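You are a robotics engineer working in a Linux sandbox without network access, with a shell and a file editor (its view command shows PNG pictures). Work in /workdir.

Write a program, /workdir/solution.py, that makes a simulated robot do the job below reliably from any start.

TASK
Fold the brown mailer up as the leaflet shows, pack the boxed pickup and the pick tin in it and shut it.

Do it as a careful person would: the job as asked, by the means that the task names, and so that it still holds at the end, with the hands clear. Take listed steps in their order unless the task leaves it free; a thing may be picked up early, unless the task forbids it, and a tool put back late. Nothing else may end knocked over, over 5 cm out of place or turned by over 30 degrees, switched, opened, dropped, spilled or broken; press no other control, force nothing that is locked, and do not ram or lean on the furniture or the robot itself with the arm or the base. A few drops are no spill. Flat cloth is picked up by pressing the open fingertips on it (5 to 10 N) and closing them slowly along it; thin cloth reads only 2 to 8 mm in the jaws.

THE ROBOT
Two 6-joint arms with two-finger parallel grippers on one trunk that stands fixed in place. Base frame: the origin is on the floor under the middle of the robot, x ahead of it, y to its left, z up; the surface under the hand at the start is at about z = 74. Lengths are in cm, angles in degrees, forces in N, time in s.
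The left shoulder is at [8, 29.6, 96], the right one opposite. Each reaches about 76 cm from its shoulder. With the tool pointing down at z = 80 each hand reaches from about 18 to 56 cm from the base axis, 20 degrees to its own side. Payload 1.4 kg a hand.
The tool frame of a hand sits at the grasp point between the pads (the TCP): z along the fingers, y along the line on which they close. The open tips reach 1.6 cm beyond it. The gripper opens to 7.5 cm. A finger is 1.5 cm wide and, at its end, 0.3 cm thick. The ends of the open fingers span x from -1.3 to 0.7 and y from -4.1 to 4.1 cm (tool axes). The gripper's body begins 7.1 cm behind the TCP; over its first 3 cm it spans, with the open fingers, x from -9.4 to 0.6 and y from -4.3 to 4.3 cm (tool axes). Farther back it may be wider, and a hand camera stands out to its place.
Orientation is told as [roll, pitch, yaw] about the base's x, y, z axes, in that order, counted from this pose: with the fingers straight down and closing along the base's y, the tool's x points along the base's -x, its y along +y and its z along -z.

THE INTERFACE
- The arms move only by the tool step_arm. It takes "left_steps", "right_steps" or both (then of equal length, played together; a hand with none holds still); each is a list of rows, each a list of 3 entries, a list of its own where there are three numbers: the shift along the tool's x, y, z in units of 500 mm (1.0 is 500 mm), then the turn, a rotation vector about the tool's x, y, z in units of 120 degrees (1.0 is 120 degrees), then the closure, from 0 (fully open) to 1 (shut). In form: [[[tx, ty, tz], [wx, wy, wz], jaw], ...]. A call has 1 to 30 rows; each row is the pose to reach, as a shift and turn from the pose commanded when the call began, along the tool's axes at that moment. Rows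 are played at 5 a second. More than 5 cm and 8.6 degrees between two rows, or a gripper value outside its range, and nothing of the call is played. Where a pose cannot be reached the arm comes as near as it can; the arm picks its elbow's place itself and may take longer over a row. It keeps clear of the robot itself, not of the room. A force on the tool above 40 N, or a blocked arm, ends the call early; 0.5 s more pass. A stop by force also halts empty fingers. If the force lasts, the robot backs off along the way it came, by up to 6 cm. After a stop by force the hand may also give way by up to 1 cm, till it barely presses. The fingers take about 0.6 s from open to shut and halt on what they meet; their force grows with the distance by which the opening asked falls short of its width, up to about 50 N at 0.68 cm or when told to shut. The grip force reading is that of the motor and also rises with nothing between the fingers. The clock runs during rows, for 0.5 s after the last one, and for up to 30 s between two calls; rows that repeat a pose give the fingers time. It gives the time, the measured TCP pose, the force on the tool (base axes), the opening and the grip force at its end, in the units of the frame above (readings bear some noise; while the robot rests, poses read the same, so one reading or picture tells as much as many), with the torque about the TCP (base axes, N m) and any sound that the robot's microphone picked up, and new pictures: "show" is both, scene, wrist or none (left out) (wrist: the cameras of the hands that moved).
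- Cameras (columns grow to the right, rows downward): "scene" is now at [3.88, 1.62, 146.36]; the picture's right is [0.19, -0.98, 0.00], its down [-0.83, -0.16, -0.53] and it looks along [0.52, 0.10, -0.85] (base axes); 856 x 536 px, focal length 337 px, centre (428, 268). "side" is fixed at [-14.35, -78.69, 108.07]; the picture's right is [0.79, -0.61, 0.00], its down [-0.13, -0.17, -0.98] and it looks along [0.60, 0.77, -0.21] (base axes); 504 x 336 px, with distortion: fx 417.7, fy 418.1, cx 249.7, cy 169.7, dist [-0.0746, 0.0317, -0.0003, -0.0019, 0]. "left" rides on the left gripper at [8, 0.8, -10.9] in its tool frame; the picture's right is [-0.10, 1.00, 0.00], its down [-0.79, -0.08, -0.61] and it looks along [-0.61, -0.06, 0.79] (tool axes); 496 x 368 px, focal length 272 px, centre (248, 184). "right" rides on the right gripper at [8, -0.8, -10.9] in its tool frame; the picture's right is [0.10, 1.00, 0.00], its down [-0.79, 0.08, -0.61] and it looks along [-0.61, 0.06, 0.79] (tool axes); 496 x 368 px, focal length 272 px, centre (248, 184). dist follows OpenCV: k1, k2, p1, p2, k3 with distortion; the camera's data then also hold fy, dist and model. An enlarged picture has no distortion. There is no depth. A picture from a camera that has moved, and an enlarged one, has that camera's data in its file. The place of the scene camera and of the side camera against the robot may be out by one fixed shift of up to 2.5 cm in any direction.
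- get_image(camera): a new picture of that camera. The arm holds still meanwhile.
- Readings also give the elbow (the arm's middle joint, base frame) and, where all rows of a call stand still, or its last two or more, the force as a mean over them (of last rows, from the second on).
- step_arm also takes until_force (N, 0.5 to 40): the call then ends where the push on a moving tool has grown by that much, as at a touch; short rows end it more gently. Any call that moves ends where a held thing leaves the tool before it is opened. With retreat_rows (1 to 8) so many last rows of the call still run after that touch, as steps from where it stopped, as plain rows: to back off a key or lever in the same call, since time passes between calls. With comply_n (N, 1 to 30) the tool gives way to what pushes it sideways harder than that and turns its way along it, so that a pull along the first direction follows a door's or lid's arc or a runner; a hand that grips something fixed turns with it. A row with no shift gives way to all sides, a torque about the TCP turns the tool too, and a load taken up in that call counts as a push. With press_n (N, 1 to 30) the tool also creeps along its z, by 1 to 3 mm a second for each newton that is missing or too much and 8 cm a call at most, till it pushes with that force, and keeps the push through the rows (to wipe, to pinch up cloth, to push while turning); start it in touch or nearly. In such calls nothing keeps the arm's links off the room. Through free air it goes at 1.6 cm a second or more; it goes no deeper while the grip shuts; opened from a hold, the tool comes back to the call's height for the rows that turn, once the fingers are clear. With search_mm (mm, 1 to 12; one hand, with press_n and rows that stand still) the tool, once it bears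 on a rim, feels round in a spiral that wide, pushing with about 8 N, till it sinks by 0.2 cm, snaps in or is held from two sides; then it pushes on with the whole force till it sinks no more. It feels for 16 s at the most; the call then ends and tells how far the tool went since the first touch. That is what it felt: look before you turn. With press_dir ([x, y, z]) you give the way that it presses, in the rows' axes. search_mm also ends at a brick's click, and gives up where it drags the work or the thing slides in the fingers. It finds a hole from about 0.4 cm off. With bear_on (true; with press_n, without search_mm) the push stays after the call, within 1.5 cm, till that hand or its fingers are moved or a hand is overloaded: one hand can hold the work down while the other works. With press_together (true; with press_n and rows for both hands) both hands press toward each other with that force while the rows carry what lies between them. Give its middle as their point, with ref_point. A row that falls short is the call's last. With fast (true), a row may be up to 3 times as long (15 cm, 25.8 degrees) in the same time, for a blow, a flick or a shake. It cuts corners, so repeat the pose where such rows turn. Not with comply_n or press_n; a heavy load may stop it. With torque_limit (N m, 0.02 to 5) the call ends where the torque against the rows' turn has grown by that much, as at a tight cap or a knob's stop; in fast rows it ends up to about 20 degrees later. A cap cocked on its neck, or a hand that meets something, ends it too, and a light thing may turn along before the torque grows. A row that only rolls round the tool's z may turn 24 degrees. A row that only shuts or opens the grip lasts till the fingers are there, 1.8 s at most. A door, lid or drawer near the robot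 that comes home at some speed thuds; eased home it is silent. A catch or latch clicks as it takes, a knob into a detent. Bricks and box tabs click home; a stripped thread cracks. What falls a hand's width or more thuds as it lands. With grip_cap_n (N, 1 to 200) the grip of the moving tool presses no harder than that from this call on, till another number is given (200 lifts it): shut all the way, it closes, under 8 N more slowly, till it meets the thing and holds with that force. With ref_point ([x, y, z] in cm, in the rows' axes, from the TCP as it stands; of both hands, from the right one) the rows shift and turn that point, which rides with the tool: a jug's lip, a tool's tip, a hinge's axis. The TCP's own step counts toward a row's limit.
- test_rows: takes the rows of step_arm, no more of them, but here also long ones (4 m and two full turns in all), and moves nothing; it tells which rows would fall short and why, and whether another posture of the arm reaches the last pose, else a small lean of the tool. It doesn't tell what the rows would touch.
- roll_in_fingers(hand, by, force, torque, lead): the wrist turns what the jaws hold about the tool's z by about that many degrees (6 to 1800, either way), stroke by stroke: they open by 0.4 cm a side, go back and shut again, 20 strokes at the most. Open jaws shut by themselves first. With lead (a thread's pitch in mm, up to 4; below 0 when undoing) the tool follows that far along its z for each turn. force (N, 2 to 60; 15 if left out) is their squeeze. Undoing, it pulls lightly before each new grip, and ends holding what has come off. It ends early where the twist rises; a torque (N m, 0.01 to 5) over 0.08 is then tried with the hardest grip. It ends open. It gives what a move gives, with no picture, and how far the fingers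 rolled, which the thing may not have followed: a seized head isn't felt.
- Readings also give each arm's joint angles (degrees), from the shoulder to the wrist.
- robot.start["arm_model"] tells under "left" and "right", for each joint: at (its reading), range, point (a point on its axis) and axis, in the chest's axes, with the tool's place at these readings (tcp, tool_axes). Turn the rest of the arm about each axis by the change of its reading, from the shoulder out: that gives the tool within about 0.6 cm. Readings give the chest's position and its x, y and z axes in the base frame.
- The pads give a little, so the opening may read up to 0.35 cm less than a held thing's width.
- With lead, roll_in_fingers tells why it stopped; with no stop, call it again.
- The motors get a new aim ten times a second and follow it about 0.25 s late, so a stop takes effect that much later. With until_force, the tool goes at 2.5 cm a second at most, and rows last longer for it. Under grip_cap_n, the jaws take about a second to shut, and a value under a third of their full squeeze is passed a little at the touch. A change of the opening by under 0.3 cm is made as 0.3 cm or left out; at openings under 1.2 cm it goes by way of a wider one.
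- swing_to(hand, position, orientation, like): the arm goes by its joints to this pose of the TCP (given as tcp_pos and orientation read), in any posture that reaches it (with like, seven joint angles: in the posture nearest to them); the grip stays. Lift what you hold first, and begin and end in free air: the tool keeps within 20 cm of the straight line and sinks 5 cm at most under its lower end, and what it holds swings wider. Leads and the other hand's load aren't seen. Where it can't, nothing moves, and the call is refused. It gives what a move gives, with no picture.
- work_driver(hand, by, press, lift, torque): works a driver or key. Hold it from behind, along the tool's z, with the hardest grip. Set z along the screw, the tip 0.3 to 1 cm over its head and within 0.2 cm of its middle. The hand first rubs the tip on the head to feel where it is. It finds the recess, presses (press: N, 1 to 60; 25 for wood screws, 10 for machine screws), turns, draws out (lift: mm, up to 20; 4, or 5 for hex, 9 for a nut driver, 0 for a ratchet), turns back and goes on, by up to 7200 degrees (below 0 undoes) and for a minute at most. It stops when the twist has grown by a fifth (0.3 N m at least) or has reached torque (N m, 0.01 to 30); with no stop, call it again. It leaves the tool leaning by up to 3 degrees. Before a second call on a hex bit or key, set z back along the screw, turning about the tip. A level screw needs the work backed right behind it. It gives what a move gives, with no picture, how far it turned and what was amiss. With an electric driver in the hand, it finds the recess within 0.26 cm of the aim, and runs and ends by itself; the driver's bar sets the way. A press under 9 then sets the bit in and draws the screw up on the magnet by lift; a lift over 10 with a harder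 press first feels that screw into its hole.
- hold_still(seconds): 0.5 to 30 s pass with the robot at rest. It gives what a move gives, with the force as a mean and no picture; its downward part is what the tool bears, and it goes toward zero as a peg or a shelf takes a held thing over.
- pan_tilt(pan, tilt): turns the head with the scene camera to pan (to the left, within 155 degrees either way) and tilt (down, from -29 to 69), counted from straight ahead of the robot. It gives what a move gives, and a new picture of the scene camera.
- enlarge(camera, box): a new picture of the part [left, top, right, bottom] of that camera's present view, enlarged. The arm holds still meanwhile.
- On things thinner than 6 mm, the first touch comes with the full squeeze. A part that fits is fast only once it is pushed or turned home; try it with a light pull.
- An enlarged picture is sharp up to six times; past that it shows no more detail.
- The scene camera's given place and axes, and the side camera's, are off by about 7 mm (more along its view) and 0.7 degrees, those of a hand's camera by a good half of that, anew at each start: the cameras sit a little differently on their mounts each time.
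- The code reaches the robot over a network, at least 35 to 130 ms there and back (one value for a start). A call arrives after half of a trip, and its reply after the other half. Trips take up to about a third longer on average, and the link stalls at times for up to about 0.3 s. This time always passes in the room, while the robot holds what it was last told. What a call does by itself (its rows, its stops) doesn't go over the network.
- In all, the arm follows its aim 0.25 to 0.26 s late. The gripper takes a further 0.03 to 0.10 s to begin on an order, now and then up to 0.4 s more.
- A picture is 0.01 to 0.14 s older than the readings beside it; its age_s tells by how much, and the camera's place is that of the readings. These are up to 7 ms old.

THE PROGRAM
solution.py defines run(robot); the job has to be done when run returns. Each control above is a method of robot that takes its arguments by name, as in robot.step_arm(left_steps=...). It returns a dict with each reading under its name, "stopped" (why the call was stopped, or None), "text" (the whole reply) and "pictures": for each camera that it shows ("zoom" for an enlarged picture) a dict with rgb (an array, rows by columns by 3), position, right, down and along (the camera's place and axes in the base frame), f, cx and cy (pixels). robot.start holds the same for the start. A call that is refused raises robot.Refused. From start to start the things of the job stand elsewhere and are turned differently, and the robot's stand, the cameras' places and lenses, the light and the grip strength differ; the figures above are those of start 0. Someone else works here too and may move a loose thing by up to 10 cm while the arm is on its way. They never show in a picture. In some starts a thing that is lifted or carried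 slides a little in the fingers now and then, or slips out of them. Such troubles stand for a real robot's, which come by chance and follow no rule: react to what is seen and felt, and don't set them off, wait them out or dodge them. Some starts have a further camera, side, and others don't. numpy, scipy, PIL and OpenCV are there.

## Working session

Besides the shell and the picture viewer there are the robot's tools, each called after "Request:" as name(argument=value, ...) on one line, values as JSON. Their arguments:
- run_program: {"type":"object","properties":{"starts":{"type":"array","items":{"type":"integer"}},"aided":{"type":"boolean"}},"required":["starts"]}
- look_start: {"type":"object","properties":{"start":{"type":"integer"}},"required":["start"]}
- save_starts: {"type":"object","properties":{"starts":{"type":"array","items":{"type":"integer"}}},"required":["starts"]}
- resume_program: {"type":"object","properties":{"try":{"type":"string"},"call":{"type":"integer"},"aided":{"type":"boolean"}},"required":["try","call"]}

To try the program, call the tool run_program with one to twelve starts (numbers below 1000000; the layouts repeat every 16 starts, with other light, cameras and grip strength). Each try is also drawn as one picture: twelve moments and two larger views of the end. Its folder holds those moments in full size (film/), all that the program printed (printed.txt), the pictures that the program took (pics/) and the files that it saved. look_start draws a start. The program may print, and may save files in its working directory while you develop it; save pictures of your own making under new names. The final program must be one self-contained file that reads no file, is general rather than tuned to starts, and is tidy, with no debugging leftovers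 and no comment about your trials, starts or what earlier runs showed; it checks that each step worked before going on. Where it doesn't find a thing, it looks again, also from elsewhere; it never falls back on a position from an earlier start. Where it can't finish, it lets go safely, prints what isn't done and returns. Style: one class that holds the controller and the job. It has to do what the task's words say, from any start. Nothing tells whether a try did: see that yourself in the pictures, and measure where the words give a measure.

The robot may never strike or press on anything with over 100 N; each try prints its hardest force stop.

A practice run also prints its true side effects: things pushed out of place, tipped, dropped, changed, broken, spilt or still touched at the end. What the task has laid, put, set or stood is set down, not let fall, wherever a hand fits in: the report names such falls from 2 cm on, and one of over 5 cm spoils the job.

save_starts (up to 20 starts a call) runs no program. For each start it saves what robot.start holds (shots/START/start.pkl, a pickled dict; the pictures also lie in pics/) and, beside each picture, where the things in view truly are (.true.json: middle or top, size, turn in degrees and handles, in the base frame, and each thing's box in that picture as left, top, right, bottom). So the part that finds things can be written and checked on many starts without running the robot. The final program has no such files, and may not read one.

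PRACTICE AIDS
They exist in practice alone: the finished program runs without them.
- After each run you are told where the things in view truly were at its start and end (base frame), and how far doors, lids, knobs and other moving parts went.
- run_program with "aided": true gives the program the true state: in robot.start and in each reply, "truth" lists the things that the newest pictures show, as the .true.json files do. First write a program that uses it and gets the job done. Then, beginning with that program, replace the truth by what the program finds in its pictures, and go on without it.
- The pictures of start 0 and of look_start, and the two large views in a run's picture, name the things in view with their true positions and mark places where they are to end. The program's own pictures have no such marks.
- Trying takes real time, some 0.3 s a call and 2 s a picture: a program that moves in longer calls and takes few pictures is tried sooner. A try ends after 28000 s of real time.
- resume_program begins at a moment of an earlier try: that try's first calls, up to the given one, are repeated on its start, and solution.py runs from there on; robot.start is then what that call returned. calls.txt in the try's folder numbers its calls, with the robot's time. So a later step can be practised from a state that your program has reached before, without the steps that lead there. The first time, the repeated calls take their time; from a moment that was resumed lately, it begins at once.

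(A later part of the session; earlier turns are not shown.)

```bash
cd /workdir && cat src/00_head.py src/10_motion.py
```

```text
"""Fold the brown mailer, pack the boxed pickup and the pick tin in it, and shut it.

Lengths are in cm and angles in degrees. The mailer's frame has its origin on the table under the
middle of the floor panel, X to the right, Y toward the lid and Z up.
"""
import re
from collections import namedtuple

import cv2
import numpy as np
from scipy.optimize import least_squares
from scipy.spatial.transform import Rotation

RIGHT, LEFT = 1, -1
NAME = {RIGHT: 'right', LEFT: 'left'}
TABLE = 74.0
UP = np.array([0.0, 0.0, 1.0])
FINGERS_DOWN = np.diag([-1.0, 1.0, -1.0])
TIP = np.array([0.1, 0.0, 1.6])
PALM = np.array([0.7, 0.0, -6.0])  # the edge between the fingers
CAMERA = np.array([8.0, 0.0, -12.5])  # from the fingertips
WRIST = np.array([-4.3, 0.0, -19.0])
DECK_EDGE = 18.5  # the nearest that a hand's camera may come, for the robot's own body
OPEN = 7.5
CELL = 0.5
MAP = np.stack(np.meshgrid(np.arange(0, 95, CELL), np.arange(-75, 75, CELL), TABLE, indexing='ij'), -1)[:, :, 0]
CARD = 0.3
EAR_IN = 75
K = [1, 0.6, 0.06, 0.4, 1.0]
HINGE = np.array([0.0, 5.64, 7.05])  # the lid's, when the walls stand

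# Stages of rolling a side: the angles of its three creases, where the fingertip bears on the inner wall,
# the hand's lean and its opening. While the fingertip draws away from the creases, the top one bends.
ROLL = ((6, 5, 20, 4.8, 52, 0), (15, 10, 27, 4.6, 55, 0), (30, 12, 30, 4.5, 60, 2), (45, 14, 30, 4.5, 62, 5),
        (60, 15, 30, 4.5, 62, 7.5), (75, 16, 30, 4.5, 58, 7.5), (89, 20, 30, 4.6, 50, 7.5), (90, 35, 32, 4.8, 42, 7.5),
        (90, 50, 33, 5, 35, 7.5), (90, 65, 34, 5.1, 30, 7.5), (90, 80, 38, 5.1, 22, 7), (90, 88, 46, 5, 8, 5.3),
        (90, 92, 58, 4.8, -5, 4))

# Where the hands look at the flat blank from: the fingertips' place (ahead, aside, up) and grip()'s angles.
SIGHTS = (((2, 17, 12), 90, 0, 0), ((2, 15, 11), 90, 20, 45), ((-2, 15, 11), 130, 35, 0), ((-5, 14, 12), 175, 30, 0),
          ((6, 16, 9), 90, 15, 10), ((0, 14, 13), 90, 50, 10), ((-2, 15, 12), 170, 25, -40))
WIDE = (40, 40, 25, 15, 8, 4, 3, 3)  # how many pixels away a fit seeks edges, round by round

# Each hand's item: its name, its size (a round one has no length), the height of the fingertips on it,
# how much nearer than its middle they take it, and where they put it in the mailer.
Item = namedtuple('Item', 'name length width height grip_height nearer berth')
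ITEM = {RIGHT: Item('pick tin', 0, 5.4, 1.7, 0.55, 0, (3.2, -0.1)),
        LEFT: Item('boxed pickup', 9, 5, 2.7, 1.2, 0.5, (-3.2, -0.2))}

# A waypoint of the fingertips: speed is in cm a row, force is what the hand is to push with there, by that part.
Way = namedtuple('Way', 'point axes gap speed force part', defaults=(0.0, 3.0, (0, 0, 0), TIP))


def vec(*values):
    return np.array(values, float)


def unit(v):
    return v / (np.linalg.norm(v, axis=-1, keepdims=True) + 1e-12)


def turn(v):
    return cv2.Rodrigues(np.radians(np.asarray(v, float)))[0]


def turn_of(matrix):
    return np.degrees(Rotation.from_matrix(matrix).as_rotvec())


def sin(a):
    return np.sin(np.radians(a))


def cos(a):
    return np.cos(np.radians(a))


def atan2(y, x):
    return np.degrees(np.arctan2(y, x))


def wrap(a):
    return (a + 180) % 360 - 180


def tool(fin=90, back=0, side=0):
    """Fingers down with their broad part toward the heading fin; the wrist then leans away from
    that heading by back, and to the right of it by side."""
    return turn([0, 0, fin]) @ turn([side, 0, 0]) @ turn([0, -back, 0]) @ FINGERS_DOWN


def grip(hand, fin=90, back=0, side=0):
    """tool() as told for the right hand, mirrored for the left one."""
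    return tool(fin, back, side) if hand == RIGHT else tool(180 - fin, back, -side)


SQUARE = turn([0, 0, -90])  # the mailer's axes when its lid points away from the robot

# The arm: base turn, upper arm, forearm and wrist link (from the vertical), wrist swing and roll.
UPPER_ARM, FOREARM, WRIST_LINK = 26.4, 25.23, 7.38
WRIST_TO_TCP = vec(4.34, 0, 16.67)
STIFFNESS = vec(250, 300, 220, 15, 14, 9)  # N m a radian
JOINT_STEPS = np.eye(6) + np.pad(np.triu(np.ones((3, 3)), 1), (1, 2))  # how each motor changes those angles


def shoulder(hand):
    return vec(6, -30 * hand, 96)


def joints_of(hand, position, axes):
    """The joint angles for a TCP pose, and how many degrees they keep from the nearest limit."""
    wrist = position - axes @ WRIST_TO_TCP - shoulder(hand)
    heading = atan2(wrist[1], wrist[0])
    local = turn([0, 0, -heading]) @ axes
    link = atan2(local[0, 2], local[2, 2]) % 360
    swing = -np.degrees(np.arcsin(np.clip(local[1, 2], -1, 1)))
    roll = atan2(local[1, 0], local[1, 1])
    out = np.hypot(wrist[0], wrist[1]) - 2 - WRIST_LINK * sin(link)
    up = wrist[2] - WRIST_LINK * cos(link)
    bend = (out ** 2 + up ** 2 - UPPER_ARM ** 2 - FOREARM ** 2) / (2 * UPPER_ARM * FOREARM)
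    elbow = np.degrees(np.arccos(np.clip(bend, -1, 1)))
    upper = atan2(out, up) - atan2(FOREARM * sin(elbow), UPPER_ARM + FOREARM * cos(elbow))
    slack = min(elbow - 12 - 100 * max(bend - 1, 0), 161 - elbow, 88 - abs(link - upper - elbow - 13.75),
                88 - abs(swing), 118 - abs(roll), upper + 88)
    return vec(heading, upper, upper + elbow, link, swing, roll), slack


def pose_of(hand, q):
    out = 2 + UPPER_ARM * sin(q[1]) + FOREARM * sin(q[2]) + WRIST_LINK * sin(q[3])
    up = UPPER_ARM * cos(q[1]) + FOREARM * cos(q[2]) + WRIST_LINK * cos(q[3])
    axes = turn([0, 0, q[0]]) @ turn([0, q[3], 0]) @ turn([q[4], 0, 0]) @ turn([0, 0, q[5]])
    return shoulder(hand) + vec(out * cos(q[0]), out * sin(q[0]), up) + axes @ WRIST_TO_TCP, axes


def turned_by(hand, position, axes, change):
    """A TCP pose after the motors have turned by change."""
    q, _ = joints_of(hand, position, axes)
    before, after = pose_of(hand, q), pose_of(hand, q + change @ JOINT_STEPS)
    return position + after[0] - before[0], after[1] @ before[1].T @ axes


def pushing(hand, position, axes, force, part):
    """The command that makes the soft joints push with force when the hand is held at this pose."""
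    if not np.any(force):
        return position, axes
    nudged = [turned_by(hand, position, axes, step) for step in np.degrees(1e-4) * np.eye(6)]
    torques = np.array([p - position + (a - axes) @ part for p, a in nudged]) / 1e-4 @ force / 100
    return turned_by(hand, position, axes, np.degrees(torques / STIFFNESS))


def within_reach(hand, position, axes):
    """A pose, leaned by a few degrees about the fingertips if a joint would come to its limit."""
    tip = position + axes @ TIP

    def slack(option):
        return joints_of(hand, tip - option @ TIP, option)[1]

    for _ in range(12):
        if slack(axes) < 3:
            axes = max((turn(step) @ axes for step in np.vstack([np.eye(3), -np.eye(3)])), key=slack)
    return tip - axes @ TIP, axes


def room(hand, points, axes):
    """The least margin, in degrees of a joint, that an arm keeps with its fingertips at these points."""
    behind = min(-5, (axes @ CAMERA)[0], (axes @ WRIST)[0] - 2)
    return min(min(joints_of(hand, point - axes @ TIP, axes)[1], 5 * (point[0] + behind - DECK_EDGE)) for point in points)


def easiest(hand, points, options):
    """The first of these tool axes that leaves the arm room at all points, or else the roomiest."""
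    return max(options, key=lambda axes: min(room(hand, points, axes), 15))


def clearance(axes, gap):
    """How far the lowest corner of the fingertips lies below their middle."""
    return 0.6 * abs(axes[2, 0]) + (gap / 2 + 0.3) * abs(axes[2, 1])


def blank_panels():
    """The flat blank: for each panel its parent, a point of its crease, the way that it extends
    from there, and its convex outline, which begins and ends on the crease."""
    def both_halves(points):
        return points + [(-x, y) for x, y in reversed(points)]

    panels = {
        'floor': (None, (0, 0), (0, 1), both_halves([(9.33, -5.64), (9.33, 5.64)])),
        'front': ('floor', (0, -5.64), (0, -1), both_halves([(9, -5.64), (9, -12.45)])),
        'back': ('floor', (0, 5.64), (0, 1), both_halves([(9, 5.64), (9, 12.54)])),
        'lid': ('back', (0, 12.54), (0, 1), both_halves([(8.2, 12.54), (8.2, 23.53)])),
        'tuck': ('lid', (0, 23.53), (0, 1), both_halves(
            [(7.7, 23.53), (7.7, 27.65), (7.5, 28.5), (7.1, 29.1), (6.5, 29.5), (5.7, 29.65)]))}
    ear = [(9, 5.8), (14.05, 5.8), (14.05, 10.7), (11.6, 12.03), (9, 12.24)]
    wing = [(8.2, 12.7), (10.2, 13.3), (11.4, 14.1), (12.2, 14.9), (14.05, 17.3), (14.05, 20.6), (8.2, 22.8)]
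    for s in (RIGHT, LEFT):
        for name, parent, outline in (
                ('front ear', 'front', [(x, -y) for x, y in ear]),
                ('back ear', 'back', ear),
                ('wing', 'lid', wing),
                ('outer', 'floor', [(9.33, -5.72), (16.23, -5.72), (16.23, 5.72), (9.33, 5.72)]),
                ('top', ('outer', s), [(16.23, -5.28), (16.92, -5.28), (16.92, 5.28), (16.23, 5.28)]),
                ('inner', ('top', s), [(16.92, -5.28), (23.58, -5.02), (23.58, 5.02), (16.92, 5.28)])):
            panels[name, s] = (parent, (s * outline[0][0], 0), (s, 0), [(s * x, y) for x, y in outline])
    return panels


def outline_samples(panels, step=0.45):
    """Points along the panels' edges: the panel, the point and the edge's outward normal."""
    owners, points, normals = [], [], []
    for index, (name, (_, _, _, outline)) in enumerate(panels.items()):
        corners = np.array(outline, float)
        for a, b in zip(corners, np.roll(corners, -1, 0)):
            normal = unit(vec(b[1] - a[1], a[0] - b[0]))
            normal *= np.sign(normal @ (a - corners.mean(0)))
            count = max(1, int(np.linalg.norm(b - a) / step))
            for share in (np.arange(count) + 0.5) / count:
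                x, y = a + (b - a) * share
                on_notch = y < -12.4 and abs(x) < 1.3
                on_tab = abs(x) > 23.5 and 1.8 < abs(y) < 4.1
                if not (on_notch or on_tab):
                    owners.append(index)
                    points.append((x, y, 0))
                    normals.append((*normal, 0))
    return np.array(owners), np.array(points), np.array(normals)


PANELS = blank_panels()
MIDDLE = vec(0, 4.6, 0)  # of the smallest circle round the flat blank
INDEX = {name: i for i, name in enumerate(PANELS)}
PARENT = [INDEX.get(panel[0]) for panel in PANELS.values()]
CREASE = np.array([(*panel[1], 0) for panel in PANELS.values()], float)
CREASE_AXIS = np.cross([(*panel[2], 0) for panel in PANELS.values()], UP)
OUTLINE = [np.array([(x, y, 0) for x, y in panel[3]], float) for panel in PANELS.values()]
EDGE_OWNER, EDGE_POINT, EDGE_NORMAL = outline_samples(PANELS)
CARRIED_BY = np.eye(len(PANELS), dtype=bool)
for _child, _parent in enumerate(PARENT[1:], 1):
    CARRIED_BY[_child] |= CARRIED_BY[_parent]


def shape_of(blank):
    """Each panel's rotation and shift from flat coordinates, for blank = (x, y, yaw, creases...)."""
    turns, shifts = [turn([0, 0, blank[2]])], [vec(blank[0], blank[1], TABLE + CARD / 2)]
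    for i, parent in enumerate(PARENT[1:], 1):
        turns.append(turns[parent] @ turn(CREASE_AXIS[i] * blank[2 + i]))
        shifts.append(shifts[parent] + (turns[parent] - turns[i]) @ CREASE[i])
    return np.array(turns), np.array(shifts)


def panel_hits(shape, eye, points):
    """For rays from eye through points: the nearest panel met, and where (1 is at the point)."""
    nearest, panel = np.full(len(points), np.inf), np.full(len(points), -1)
    for i, (axes, shift) in enumerate(zip(*shape)):
        start, rays = (eye - shift) @ axes, (points - eye) @ axes
        reach = -start[2] / np.where(np.abs(rays[:, 2]) < 1e-9, 1e-9, rays[:, 2])
        hit = start[:2] + reach[:, None] * rays[:, :2]
        corners = OUTLINE[i][:, :2]
        along = np.roll(corners, -1, 0) - corners
        cross = along[:, 0] * (hit[:, 1:] - corners[:, 1]) - along[:, 1] * (hit[:, :1] - corners[:, 0])
        better = ((cross > 0).all(1) | (cross < 0).all(1)) & (reach > 0) & (reach < nearest)
        nearest[better], panel[better] = reach[better], i
    return panel, nearest


def project(view, points):
    local = (np.asarray(points, float) - view['eye']) @ view['axes']
    return view['centre'] + view['f'] * local[..., :2] / np.maximum(local[..., 2:], 0.1)


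def unproject(view, pixels, height):
    """Where the rays through pixels meet the level that lies height over the table."""
    flat = (np.asarray(pixels, float) - view['centre']) / view['f']
    rays = np.concatenate([flat, np.ones_like(flat[..., :1])], -1) @ view['axes'].T
    return view['eye'] + rays * (TABLE + height - view['eye'][2]) / np.minimum(rays[..., 2:], -1e-3)


def cells_of(points):
    """Base coordinates as pixels of the map."""
    return (np.asarray(points)[..., 1::-1] - MAP[0, 0, 1::-1]) / CELL + 0.5


def filled(outlines, size=MAP.shape[:2]):
    """A mask of the convex hulls of these groups of pixels."""
    mask = np.zeros(size, np.uint8)
    for pixels in outlines:
        cv2.fillConvexPoly(mask, cv2.convexHull(np.round(8 * np.clip(pixels - 0.5, -4e3, 4e3)).astype(np.int32)), 1, shift=3)
    return mask > 0


def distance_to(mask):
    """How far each cell of the map lies from a mask; inside it, below zero."""
    outside, inside = (cv2.distanceTransform(m.astype(np.uint8), cv2.DIST_L2, 5) for m in (~mask, mask))
    return np.clip((outside - inside) * CELL, -99, 99)


def patches(mask):
    """The pixels of each connected part of a mask, the largest first."""
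    count, labels, stats, _ = cv2.connectedComponentsWithStats(mask.astype(np.uint8))
    return [np.argwhere(labels == i)[:, ::-1] + 0.5 for i in 1 + np.argsort(-stats[1:count, cv2.CC_STAT_AREA])[:20]]


def sample(image, pixels):
    pixels = np.clip(pixels - 0.5, -9, 9999).astype(np.float32)
    return cv2.remap(image, pixels[..., 0], pixels[..., 1], cv2.INTER_LINEAR,
                     borderMode=cv2.BORDER_CONSTANT, borderValue=(np.nan,) * 4)


# The estimate: each arm's errors (joint zeros, their slopes, its stand, its camera's mount), the
# scene camera's error, and the blank's place and crease angles.
ARM_SPREAD = np.r_[0.7, 1.5, 1.5, 4, 2.5, 3.5, [0.4] * 6, 0.9, 0.9, 0.9, 0.6, 0.8, 0.5, [0.5] * 3, [0.45] * 3]
ARM = {RIGHT: slice(0, 24), LEFT: slice(24, 48)}
SCENE = slice(48, 54)
BLANK = slice(54, 56 + len(PANELS))
PLACE = np.arange(54, 57)
WORK_MIDDLE = vec(36, 0, 80)


def true_pose(hand, position, axes, errors):
    """Where a hand truly is when it reads this pose: its joints' zeros are off and its wrist sags."""
    q, _ = joints_of(hand, position, axes)
    middle = vec(45 * hand, 45, 140, 170, 0, 0)
    change = errors[:6] + errors[6:12] * np.radians(q - middle)
    change[3] += 0.5 * sin(q[3])
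    change[4] += 0.3 * sin(q[4]) * cos(q[3])
    position, axes = turned_by(hand, position, axes, change)
    stand = turn(errors[15:18])
    return WORK_MIDDLE + stand @ (position - WORK_MIDDLE) + errors[12:15], stand @ axes


class Upset(Exception):
    """A step has gone wrong; a fresh look and another try may mend it."""


class Unfinished(Exception):
    """The job can't be finished; it carries what isn't done."""


class MailerJob:
    """The controller and the job."""

    def __init__(self, robot):
        self.robot = robot
        self.reading = dict(robot.start)
        self.command = {hand: self.read_pose(hand) for hand in NAME}
        self.gap = {hand: self.reading[NAME[hand] + '_width'] for hand in NAME}
        spread = np.r_[ARM_SPREAD, ARM_SPREAD, [1.5] * 3, [0.7] * 3, 5, 5, 10, [0.2] * (len(PANELS) - 1)]
        self.state, self.doubt = np.zeros(len(spread)), np.diag(spread ** 2)
        self.scene = robot.start['pictures']['scene']
        self.carrying = False
        self.clicks = 0
        self.support = self.clearing = None
        self.unsure, self.locked = set(), set()

    # ------------------------------------------------------------------ moving

    def call(self, control, **arguments):
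        reply = getattr(self.robot, control)(**arguments)
        self.reading.update(reply)
        self.clicks += ' '.join(re.findall('heard:.*', reply['text'])).count('click')
        return reply

    def read_pose(self, hand):
        angles = self.reading[NAME[hand] + '_orientation']
        axes = Rotation.from_euler('xyz', angles, degrees=True).as_matrix() @ FINGERS_DOWN
        return vec(*self.reading[NAME[hand] + '_tcp_pos']), axes

    def width(self, hand):
        return self.reading[NAME[hand] + '_width']

    def frame(self):
        x, y, yaw = self.state[BLANK][:3]
        return vec(x, y, TABLE), turn([0, 0, yaw])

    def true_tip(self, hand):
        position, axes = true_pose(hand, *self.read_pose(hand), self.state[ARM[hand]])
        return position + axes @ TIP

    def tip(self, hand):
        """The point between a hand's fingertips and the tool's axes, in the mailer's frame."""
        position, axes = true_pose(hand, *self.read_pose(hand), self.state[ARM[hand]])
        origin, frame = self.frame()
        return (position + axes @ TIP - origin) @ frame, frame.T @ axes

    def at(self, point, axes, gap=0.0, speed=3.0, force=(0, 0, 0)):
        """A waypoint that is told in the mailer's frame."""
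        origin, frame = self.frame()
        return Way(origin + frame @ point, frame @ axes, gap, speed, frame @ force)

    def aim(self, hand, point, axes):
        """The pose to command so that the fingertips truly come to point."""
        wanted = point - axes @ TIP
        position, turned = wanted, axes
        for _ in range(4):
            got, got_axes = true_pose(hand, position, turned, self.state[ARM[hand]])
            position, turned = position + wanted - got, axes @ got_axes.T @ turned
        return position, turned

    @staticmethod
    def rows_between(start, end, speed):
        """Evenly spaced rows of (position, axes, gap) that take the fingertips along a straight line."""
        tips = [position + axes @ TIP for position, axes, _ in (start, end)]
        twist = turn_of(start[1].T @ end[1])
        count = int(max(np.linalg.norm(tips[1] - tips[0]) / speed, np.linalg.norm(twist) / min(8, 3 + 2 * speed))) + 1
        rows = []
        for share in np.arange(1, count + 1) / count:
            axes = start[1] @ turn(twist * share)
            rows.append((tips[0] + (tips[1] - tips[0]) * share - axes @ TIP, axes, start[2] + (end[2] - start[2]) * share))
        return rows

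    def rows_to(self, hand, waypoints):
        rows = [(*self.command[hand], self.gap[hand])]
        for point, axes, gap, speed, force, part in waypoints:
            pose = pushing(hand, *self.aim(hand, point, axes), force, part)
            rows += self.rows_between(rows[-1], (*within_reach(hand, *pose), gap), speed)
        return rows[1:]

    def move(self, paths, **options):
        """Play each hand's waypoints, both hands at once. Card that slips from between the fingers
        is no reason to stop."""
        rows = {hand: self.rows_to(hand, waypoints) for hand, waypoints in paths.items()}
        while rows:
            count = min(30, max(map(len, rows.values())))
            parts = {hand: (path + path[-1:] * count)[:count] for hand, path in rows.items()}
            steps = {NAME[hand] + '_steps': [
                [((position - self.command[hand][0]) @ self.command[hand][1] / 50).tolist(),
                 (turn_of(self.command[hand][1].T @ axes) / 120).tolist(), float(np.clip(1 - gap / OPEN, 0, 1))]
                for position, axes, gap in part] for hand, part in parts.items()}
            reply = self.call('step_arm', **steps, **options)
            stop = reply['stopped'] or ''
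            if stop:
                count = int((re.findall(r'row (\d+)', stop) or [count])[0])
            for hand, part in parts.items():
                self.command[hand], self.gap[hand] = part[count - 1][:2], part[count - 1][2]
            rows = {hand: path[count:] for hand, path in rows.items() if path[count:]}
            if 'held thing' in stop and not self.carrying:
                rows = {hand: self.rows_between((*self.read_pose(hand), self.gap[hand]), (*self.command[hand], self.gap[hand]), 2)
                        + rows.get(hand, []) for hand in NAME}
                self.command = {hand: self.read_pose(hand) for hand in NAME}
            elif stop:
                self.command = {hand: self.read_pose(hand) for hand in NAME}
                raise Upset(stop)
            for hand in parts:
                for row, far, turned in re.findall(NAME[hand] + r' hand .*?\(row (\d+).*?short by ([\d.]+) cm and ([\d.]+)', reply['text']):
                    if int(row) == count:
                        self.command[hand] = self.read_pose(hand)
                    if float(far) > 1.5 or float(turned) > 8:
                        raise Upset('a pose is out of reach')

    def go(self, hand, *waypoints, **options):
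        self.move({hand: waypoints}, **options)

    def shut(self, hand, way, force):
        """Close the jaws at a waypoint until they rest, which takes a while on card that gives."""
        for _ in range(6):
            before = self.width(hand)
            self.go(hand, *[way._replace(gap=0)] * 3, grip_cap_n=force)
            if before - self.width(hand) < 0.15 or self.width(hand) < CARD + 0.1:
                break

    def wait(self, seconds):
        while seconds > 0:
            self.call('hold_still', seconds=float(np.clip(seconds, 0.5, 30)))
            seconds -= 30
```

```bash
cd /workdir && cat src/20_fit.py src/25_find.py src/27_look.py
```

```text
    # ------------------------------------------------------------------ seeing

    def view_of(self, picture, hand=None):
        """A picture with its camera as told; hand names the arm that carries the camera."""
        logs = np.log(cv2.GaussianBlur(picture['rgb'].astype(np.float32) + 6, (0, 0), 0.7))
        told = vec(*picture['position']), np.stack([picture[k] for k in ('right', 'down', 'along')], 1)
        view = {'rgb': picture['rgb'], 'logs': logs, 'f': picture['f'], 'centre': vec(picture['cx'], picture['cy']),
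                'told': told, 'hand': hand, 'read': hand and self.read_pose(hand)}
        view['eye'], view['axes'] = self.camera_of(view, self.state)
        return view

    @staticmethod
    def camera_of(view, state):
        eye, axes = view['told']
        if view['hand'] is None:
            return eye + state[SCENE][:3], turn(state[SCENE][3:]) @ axes
        errors, (position, tool_axes) = state[ARM[view['hand']]], view['read']
        true_position, true_axes = true_pose(view['hand'], position, tool_axes, errors)
        return (true_position + true_axes @ ((eye - position) @ tool_axes + errors[18:21]),
                true_axes @ turn(errors[21:24]) @ tool_axes.T @ axes)

    def wrist_view(self, hand):
        return self.view_of(self.call('get_image', camera=NAME[hand])['pictures'][NAME[hand]], hand)

    def scene_view(self, points=None):
        """The scene camera's picture, enlarged round points if there are any."""
        if points is None:
            self.scene = self.call('get_image', camera='scene')['pictures']['scene']
            return self.view_of(self.scene)
        pixels = project(self.view_of(self.scene), points)
        size = vec(*self.scene['rgb'].shape[1::-1])
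        half = size / 2 * np.clip((np.ptp(pixels, axis=0) / size).max() * 1.15, 1 / 6, 1)
        middle = np.clip((pixels.min(0) + pixels.max(0)) / 2, half, size - half)
        box = [int(v) for v in np.r_[middle - half, middle + half]]
        return self.view_of(self.call('enlarge', camera='scene', box=box)['pictures']['zoom'])

    def corners(self):
        return np.vstack(self.outlines(self.state[BLANK]))

    @staticmethod
    def visible_edges(view, shape):
        """The edge points that a view should show: panel, point, pixel, outward normal in the picture,
        and whether more card lies beyond them."""
        turns, shifts = shape[0][EDGE_OWNER], shape[1][EDGE_OWNER]
        points = np.einsum('nij,nj->ni', turns, EDGE_POINT) + shifts
        outward, faces = np.einsum('nij,nj->ni', turns, EDGE_NORMAL), turns[:, :, 2]
        distance = np.linalg.norm(points - view['eye'], axis=1)
        sight = unit(points - view['eye'])
        across = unit(np.cross(sight, np.cross(faces, outward)))
        across *= np.sign((across * outward).sum(1))[:, None]
        points = points + faces * np.sign((across * faces).sum(1))[:, None] * CARD / 2
        pixels = project(view, points)
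        normals = unit(project(view, points + 0.01 * across) - pixels)
        along = unit(project(view, points + 0.01 * np.cross(faces, outward)) - pixels)
        normals = unit(normals - along * (normals * along).sum(1)[:, None])
        inside, _ = panel_hits(shape, view['eye'], points - 0.45 * across)
        beyond, reach = panel_hits(shape, view['eye'], points + 0.3 * across)
        behind = (reach - 1) * distance
        parallel = np.abs((shape[0][beyond, :, 2] * faces).sum(1)) > 0.9
        hidden = (beyond >= 0) & ((behind < -0.6) | (parallel & (behind < 1.0)))
        size = view['rgb'].shape[1::-1]
        keep = ((inside == EDGE_OWNER) & ~hidden & ((pixels > 2) & (pixels < vec(*size) - 2)).all(1)
                & ((points - view['eye']) @ view['axes'][:, 2] > 3))
        return EDGE_OWNER[keep], points[keep], pixels[keep], normals[keep], beyond[keep] >= 0

    @staticmethod
    def edge_strength(view, pixels, normals, on_card, reach):
        """How much the picture looks like a card's edge at offsets along each normal."""
        offsets = np.arange(-reach - 4, reach + 4.1, 0.5)
        strip = sample(view['logs'], pixels[:, None] + offsets[None, :, None] * normals[:, None])
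        blue, brown, light = strip[..., 2], strip[..., 0] - strip[..., 2], strip[..., 0]
        lit = (light[:, :-16] > 4.25) & (light[:, 16:] > 4.25)
        on_table = np.where(brown[:, :-16] - brown[:, 16:] > 0.22, blue[:, 10:-6] - blue[:, 6:-10], 0)
        shaded = np.where(np.minimum(brown[:, :-16], brown[:, 16:]) > 0.45, np.abs(light[:, 10:-6] - light[:, 6:-10]), 0)
        return offsets[8:-8], np.nan_to_num(np.where(on_card[:, None], shaded, on_table) * lit)

    def edge_equations(self, view, blank, reach):
        """For each edge point found: its miss in pixels, and the miss's derivatives by the camera's
        shift and turn and by the blank's numbers. Also which points were to be seen and found."""
        shape = shape_of(blank)
        owners, points, pixels, normals, on_card = self.visible_edges(view, shape)
        if not len(owners):
            return np.zeros(0), np.zeros((0, 6 + len(blank))), on_card, on_card
        offsets, strength = self.edge_strength(view, pixels, normals, on_card, reach)
        best = (strength * np.exp(-0.5 * (offsets / reach) ** 2)).argmax(1)
        rows, peak = np.arange(len(best)), np.clip(best, 1, len(offsets) - 2)
        before, top, after = strength[rows, peak - 1], strength[rows, peak], strength[rows, peak + 1]
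        found = (best == peak) & (top > np.where(on_card, 0.07, 0.1))
        miss = offsets[peak] + 0.25 * np.clip((before - after) / np.minimum(before - 2 * top + after, -1e-6), -2, 2)
        local = (points - view['eye']) @ view['axes']
        slope = np.c_[normals, -(normals * local[:, :2]).sum(1) / local[:, 2]] * view['f'] / local[:, 2:] @ view['axes'].T
        hinges = np.einsum('nij,nj->ni', shape[0], CREASE) + shape[1]
        axes = np.einsum('nij,nj->ni', shape[0], CREASE_AXIS)
        axes[0] = UP
        by_angle = (np.cross(points[:, None] - hinges, slope[:, None]) * axes).sum(2) * CARRIED_BY[owners]
        by_camera = np.c_[-slope, -np.radians(np.cross(points - view['eye'], slope))]
        return miss[found], np.c_[by_camera, slope[:, :2], np.radians(by_angle)][found], on_card, found

    def fit(self, view, reaches=(12, 8, 5, 3, 3)):
        """Fit the blank's edges to a view and, if they match, update the whole estimate by it.
        Returns the share of the edges against the table that matched."""
        eye, axes = self.camera_of(view, self.state)
        blank = self.state[BLANK].copy()
        link = np.zeros((6 + len(blank), len(self.state)))
        link[6:, BLANK] = np.eye(len(blank))
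        for i in range(len(self.state))[ARM.get(view['hand'], SCENE)]:
            nudged = self.camera_of(view, self.state + 0.01 * (np.arange(len(self.state)) == i))
            link[:6, i] = np.r_[nudged[0] - eye, turn_of(nudged[1] @ axes.T)] / 0.01
        play = np.r_[[0.12] * 3, [0.25] * 3] if view['hand'] else np.full(6, 0.02)
        prior = link @ self.doubt @ link.T + np.diag(np.r_[play, np.full(len(blank), 0.02)] ** 2)
        prior_weight, change = np.linalg.inv(prior), np.zeros(len(prior))
        for reach in reaches:
            view['eye'], view['axes'] = eye + change[:3], turn(change[3:6]) @ axes
            miss, slopes, on_card, found = self.edge_equations(view, blank + change[6:], reach)
            noise = max(reach / 6, 0.6) * np.where(on_card[found], 2.5, 1)
            step = np.zeros_like(change)
            for _ in range(4):
                weights = 0.15 / (noise ** 2 + (miss - slopes @ step) ** 2)
                weight = prior_weight + slopes.T @ (weights[:, None] * slopes)
                step = np.linalg.solve(weight, slopes.T @ (weights * miss) - prior_weight @ change)
            change += step
        view['eye'], view['axes'] = eye + change[:3], turn(change[3:6]) @ axes
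        matched = (~on_card[found] & (np.abs(miss - slopes @ step) < 1.5)).sum()
        share = matched / max((~on_card).sum(), 1)
        view['surprise'] = change @ prior_weight @ change
        if matched < 30 or share < 0.2 or view['surprise'] > 90:
            view['eye'], view['axes'] = eye, axes
            return 0.0
        gain = self.doubt @ link.T @ prior_weight
        self.state += gain @ change
        self.doubt -= gain @ (prior - np.linalg.inv(weight)) @ gain.T
        return share

    def loosen(self, entries, spreads):
        """Forget what was known of these entries of the estimate, beyond their values."""
        self.doubt[entries, :] = self.doubt[:, entries] = 0
        self.doubt[entries, entries] = np.square(spreads)

    def fit_fingertips(self, view):
        """Learn a camera's mount from where its open fingertips lie in a view."""
        hand, entries = view['hand'], np.arange(len(self.state))[ARM[view['hand']]][18:]
        position, axes = view['read']
        eye, camera = (view['told'][0] - position) @ axes, axes.T @ view['told'][1]
        tips = vec([0.5, -self.width(hand) / 2 - 0.15, 1.63], [0.5, self.width(hand) / 2 + 0.15, 1.63])

        def expected(mount):
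            return project(dict(view, eye=eye + mount[:3], axes=turn(mount[3:]) @ camera), tips).ravel()

        seen = []
        for u, v in expected(np.zeros(6)).reshape(2, 2).astype(int):
            patch = view['rgb'][v - 28:v + 28, u - 28:u + 28].max(2).astype(np.float32)
            patch = cv2.resize(patch, None, fx=4, fy=4, interpolation=cv2.INTER_CUBIC)
            dark, light = np.percentile(patch, [3, 70])
            labels = cv2.connectedComponents((patch < 0.6 * dark + 0.4 * light).astype(np.uint8))[1]
            rows, columns = np.where(labels == np.bincount(labels[-1][labels[-1] > 0], minlength=2).argmax())
            if light < 100 or not len(rows) or rows.min() < 4 or np.ptp(columns[rows < rows.min() + 8]) > 32:
                return False
            seen += [(columns[rows < rows.min() + 8].mean() + 0.5) / 4 + u - 28, rows.min() / 4 + v - 28]
        miss = seen - expected(self.state[entries])
        link = np.zeros((4, len(self.state)))
        link[:, entries] = np.stack([expected(self.state[entries] + step) - expected(self.state[entries])
                                     for step in 0.01 * np.eye(6)], 1) / 0.01
        weight = np.linalg.inv(link @ self.doubt @ link.T + 0.7 ** 2 * np.eye(4))
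        if miss @ weight @ miss > 25:
            return False
        gain = self.doubt @ link.T @ weight
        self.state += gain @ miss
        self.doubt -= gain @ link @ self.doubt
        return True

    # ------------------------------------------------------------------ finding

    @staticmethod
    def colours(view):
        """Masks of a view by colour, which is counted from the table's: table, card and each hand's item."""
        near = sample(view['logs'], project(view, MAP[50:130:2, 50:250:2])).reshape(-1, 3)
        near = near[np.isfinite(near[:, 2])] if np.isfinite(near[:, 2]).sum() > 20 else view['logs'].reshape(-1, 3)
        low, high = np.percentile(near[:, 2], [70, 90])
        red, green, blue = np.moveaxis(view['logs'] - np.median(near[(near[:, 2] >= low) & (near[:, 2] <= high)], 0), 2, 0)
        return {'table': (np.abs(red - blue) < 0.16) & (green > -0.6),
                'card': (red - blue > np.interp(green, (-2.4, -1.4, -0.7), (1.2, 0.55, 0.22))) & (red - green < 0.3 + 0.3 * (red - blue)),
                'black': (green < -1.6) & (red - green < 0.05),
                RIGHT: red - green > 0.35 + 0.35 * np.maximum(red - blue, 0.4), LEFT: (red - green < -0.2) & (green < -0.4)}

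    @staticmethod
    def on_map(view, mask):
        return np.nan_to_num(sample(mask.astype(np.float32), project(view, MAP)))

    @staticmethod
    def outlines(blank):
        return [outline @ axes.T + shift for outline, axes, shift in zip(OUTLINE, *shape_of(blank))]

    def silhouette(self, view, blank):
        """The cells of the map that the mailer hides from a camera."""
        return filled([cells_of(unproject(view, project(view, points), 0)) for points in self.outlines(blank)])

    def find_mailer(self, view, twists, reach):
        """The place, within reach of the present one, where the mailer's silhouette suits a view
        best, and how well (1 at the most)."""
        colours = self.colours(view)
        seen = self.on_map(view, colours['card']) - self.on_map(view, colours['table'])
        margin, best = int(reach / CELL), (-np.inf, None)
        seen = np.pad(seen, margin)
        for twist in twists:
            blank = self.state[BLANK].copy()
            blank[2] += twist
            away = distance_to(self.silhouette(view, blank))
            inside, around = (away < 0) & (away > -4), (away > 0) & (away < 3)
            scores = cv2.matchTemplate(seen, (inside / inside.sum() - around / around.sum()).astype(np.float32) / 2, cv2.TM_CCORR)
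            shift = (vec(*np.unravel_index(scores.argmax(), scores.shape)) - margin) * CELL
            if scores.max() > best[0]:
                best = scores.max(), vec(*blank[:2] + shift, wrap(blank[2]))
        return best[1], best[0]

    def map_table(self, view):
        """Learn how far each cell lies inside the table's edge and from whatever stands on the table."""
        colours = self.colours(view)
        arms = np.zeros(view['rgb'].shape[:2], np.uint8)
        for hand in NAME:
            position, axes = self.read_pose(hand)
            elbow = vec(*self.reading[NAME[hand] + '_elbow'])
            for point in (*np.linspace(shoulder(hand), elbow, 8), *np.linspace(elbow, position - axes @ WRIST_TO_TCP, 8)):
                depth = max((point - view['eye']) @ view['axes'][:, 2], 10)
                cv2.circle(arms, project(view, point).astype(int).tolist(), int(8 * view['f'] / depth), 1, -1)
        bare = distance_to(self.on_map(view, colours['table'] & (arms == 0)) > 0.5) < -0.6
        table = filled([np.vstack([part for part in patches(bare) if len(part) * CELL ** 2 > 150])])
        self.support = 0.6 - distance_to(table)
        drawn = ((self.on_map(view, colours['card']) > 0.5) & (self.support > 3)
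                 & (distance_to(self.silhouette(view, self.state[BLANK])) > 3))
        drawings = [part for part in patches(drawn) if len(part) * CELL ** 2 > 15]
        self.clearing = distance_to(filled(drawings)) - 3.5

    @staticmethod
    def item_corners(item, place):
        """The points that bound an item's coloured part when it lies at place = (x, y, yaw, height)."""
        if item.length:
            points = [(x * item.length / 2, y * item.width / 2, z) for x in (1, -1) for y in (1, -1) for z in (0, item.height)]
        else:
            points = [(0.46 * item.width * cos(a), 0.46 * item.width * sin(a), item.height) for a in range(0, 360, 15)]
        return points @ turn([0, 0, place[2]]).T + (place[0], place[1], TABLE + place[3])

    def find_item(self, hand, view, height=0.0):
        """Where a hand's item lies in a view, as (x, y, yaw); None if it isn't seen whole."""
        item, colours = ITEM[hand], self.colours(view)
        mask = cv2.morphologyEx((colours[hand] | colours['black'] & (hand == LEFT)).astype(np.uint8), cv2.MORPH_CLOSE, np.ones((5, 5)))
        directions = np.stack([cos(np.arange(0, 360, 10)), sin(np.arange(0, 360, 10))])
        for pixels in [part for part in patches(mask) if colours[hand][tuple(part.astype(int).T[::-1])].mean() > 0.3][:3]:
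            middle = unproject(view, pixels.mean(0), height + 0.7 * item.height)
            scale = np.linalg.norm(middle - view['eye']) / view['f']

            def misses(place):
                expected = project(view, self.item_corners(item, (*place, height)))
                beyond = ((expected @ directions).max(0) - (pixels @ directions).max(0) - 0.5) * scale
                return beyond - np.clip(np.median(beyond), -0.1, 2 * scale)

            best = min((least_squares(misses, (*middle[:2], yaw), x_scale=(1, 1, 10), loss='soft_l1', f_scale=0.1)
                        for yaw in (0, 60, 120)), key=lambda result: result.cost)
            self.dbg = best.fun
            if np.abs(best.fun).mean() < 0.4:
                return best.x
        return None

    def expect(self, angles, spread=8):
        """Take these creases to have come to these angles, more or less."""
        entries = [BLANK.start + 2 + INDEX[panel] for panel in angles]
        self.state[entries] = list(angles.values())
        self.loosen(entries, [spread] * len(entries))
        self.unsure |= set(angles)

    def mailer_view(self):
        corners = self.corners()
        return self.scene_view(np.vstack([corners - (4, 4, 0), corners + (4, 4, 0)]))

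    def glance(self):
        """Check in mid step that the mailer lies where it lay, and note how it has crept."""
        view = self.mailer_view()
        before, score = self.find_mailer(view, [0], 2)
        found, best = self.find_mailer(view, range(-30, 31, 5), 12)
        if best > score + 0.06:
            raise Upset('the mailer has moved')
        self.loosen(PLACE, (0.5, 0.5, 1.5))
        self.fit(view)

    def follow_mailer(self):
        """Find the mailer's place anew, farther afield if it isn't about where it was; returns the view that showed it."""
        view = self.mailer_view()
        place, score = self.find_mailer(view, range(-30, 31, 3), 14)
        self.dbg3 = score
        if score < 0.45 or np.linalg.norm((place - self.state[PLACE])[:2]) > 4:
            self.state[PLACE], _ = self.find_mailer(self.scene_view(), range(0, 360, 5), 20)
            view = self.mailer_view()
            place, _ = self.find_mailer(view, range(-9, 10, 3), 4)
        self.state[PLACE] = place
        self.loosen(PLACE, (0.7, 0.7, 2))
        return view

    def raised(self, hand, panel, angle):
        """How far a flap that a hand has just pried stays up."""
        self.expect({panel: angle})
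        self.find_angles([self.wrist_view(hand), self.mailer_view()], [panel])
        return self.angle(panel)

    def study(self, view):
        """Add to a view what likeness() needs: at half size, the area that each pixel counts for the
        card (or against it, where the table shows); and the picture's slopes."""
        colours = self.colours(view)
        pixels = np.stack(np.mgrid[1:view['rgb'].shape[0]:2, 1:view['rgb'].shape[1]:2][::-1], -1)
        cells = cells_of(unproject(view, pixels, 0))
        plain = np.nan_to_num(np.minimum(sample(self.support, cells), sample(self.clearing, cells))) > 0
        area = (2 * np.linalg.norm(self.frame()[0] - view['eye']) / view['f']) ** 2
        view['card'] = area * (1.0 * (colours['card'][1::2, 1::2] & plain) - colours['table'][1::2, 1::2])
        slopes = [cv2.Sobel(view['logs'][..., c], cv2.CV_32F, 1 - along, along) / 8 for c in (0, 2) for along in (0, 1)]
        known = cv2.blur((colours['card'] | colours['table']).astype(np.float32), (9, 9)) > 0.6
        view['slopes'] = np.where(known[..., None], np.stack(slopes, -1), np.nan).astype(np.float32)
        return view

    def likeness(self, views, blank):
        """How well a shape of the mailer explains the views, by its silhouette and its edges."""
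        total, shape, outlines = 0.0, shape_of(blank), self.outlines(blank)
        offsets = np.arange(-3, 3.1)
        for view in views:
            total += K[0] * view['card'][filled([project(view, points) / 2 for points in outlines], view['card'].shape)].sum()
            _, _, pixels, normals, _ = self.visible_edges(view, shape)
            if len(pixels):
                slopes = sample(view['slopes'], pixels[:, None] + offsets[:, None] * normals[:, None]).reshape(len(pixels), -1, 2, 2)
                across = np.linalg.norm((slopes * normals[:, None, None]).sum(3), axis=2)
                total += K[1] * np.nansum((np.minimum(across / K[2], 1) * (1 - (offsets / 5) ** 2)).max(1) - K[3])
        return total

    def find_angles(self, views, panels):
        """Try angles for these panels, and places for the whole; keep the likeliest and fit them closely."""
        views = [self.study(view) for view in views]
        blank, expected = self.state[BLANK].copy(), self.state[BLANK].copy()
        loose = sorted(2 + INDEX[panel] for panel in panels)

        def improve(entries, options):
            trials = np.tile(blank, (len(options) + 1, 1))
            trials[1:, entries] = options
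            blank[:] = max(trials, key=lambda trial: self.likeness(views, trial) - K[4] * np.sqrt(np.abs(trial - expected)[3:] + 4).sum())

        for side in NAME:
            entries = [2 + INDEX[part, side] for part in ('outer', 'top', 'inner')]
            if entries[0] in loose:
                improve(entries, [(outer, fold / 3, fold * 2 / 3) for outer in range(0, 91, 15) for fold in range(0, 160, 20)])
        for i in loose:
            improve([i], np.arange(-48 if 'ear' in str(list(PANELS)[i - 2]) else -6, 115, 6)[:, None])
        for step in (3, 1.5):
            for i in (0, 1, 2, *loose):
                improve([i], blank[i] + vec(-2, -1, 1, 2)[:, None] * step * (0.1, 0.1, 0.3, 1)[min(i, 3)])
        self.state[BLANK] = blank
        self.loosen(BLANK.start + np.array(loose, int), [3] * len(loose))
        self.shares = [self.fit(view) for view in views]

    def look(self):
        """Park the hands and measure the mailer's place and all its creases."""
        self.park()
        view = self.follow_mailer()
        if self.angle('back') > 5:
            self.unsure |= {'front', 'back', 'lid'}
        self.unsure -= {(part, hand) for part in ('outer', 'top', 'inner') for hand in self.locked}
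        self.find_angles([view, *(self.wrist_view(hand) for hand in NAME)], self.unsure)
        self.unsure = set()
```

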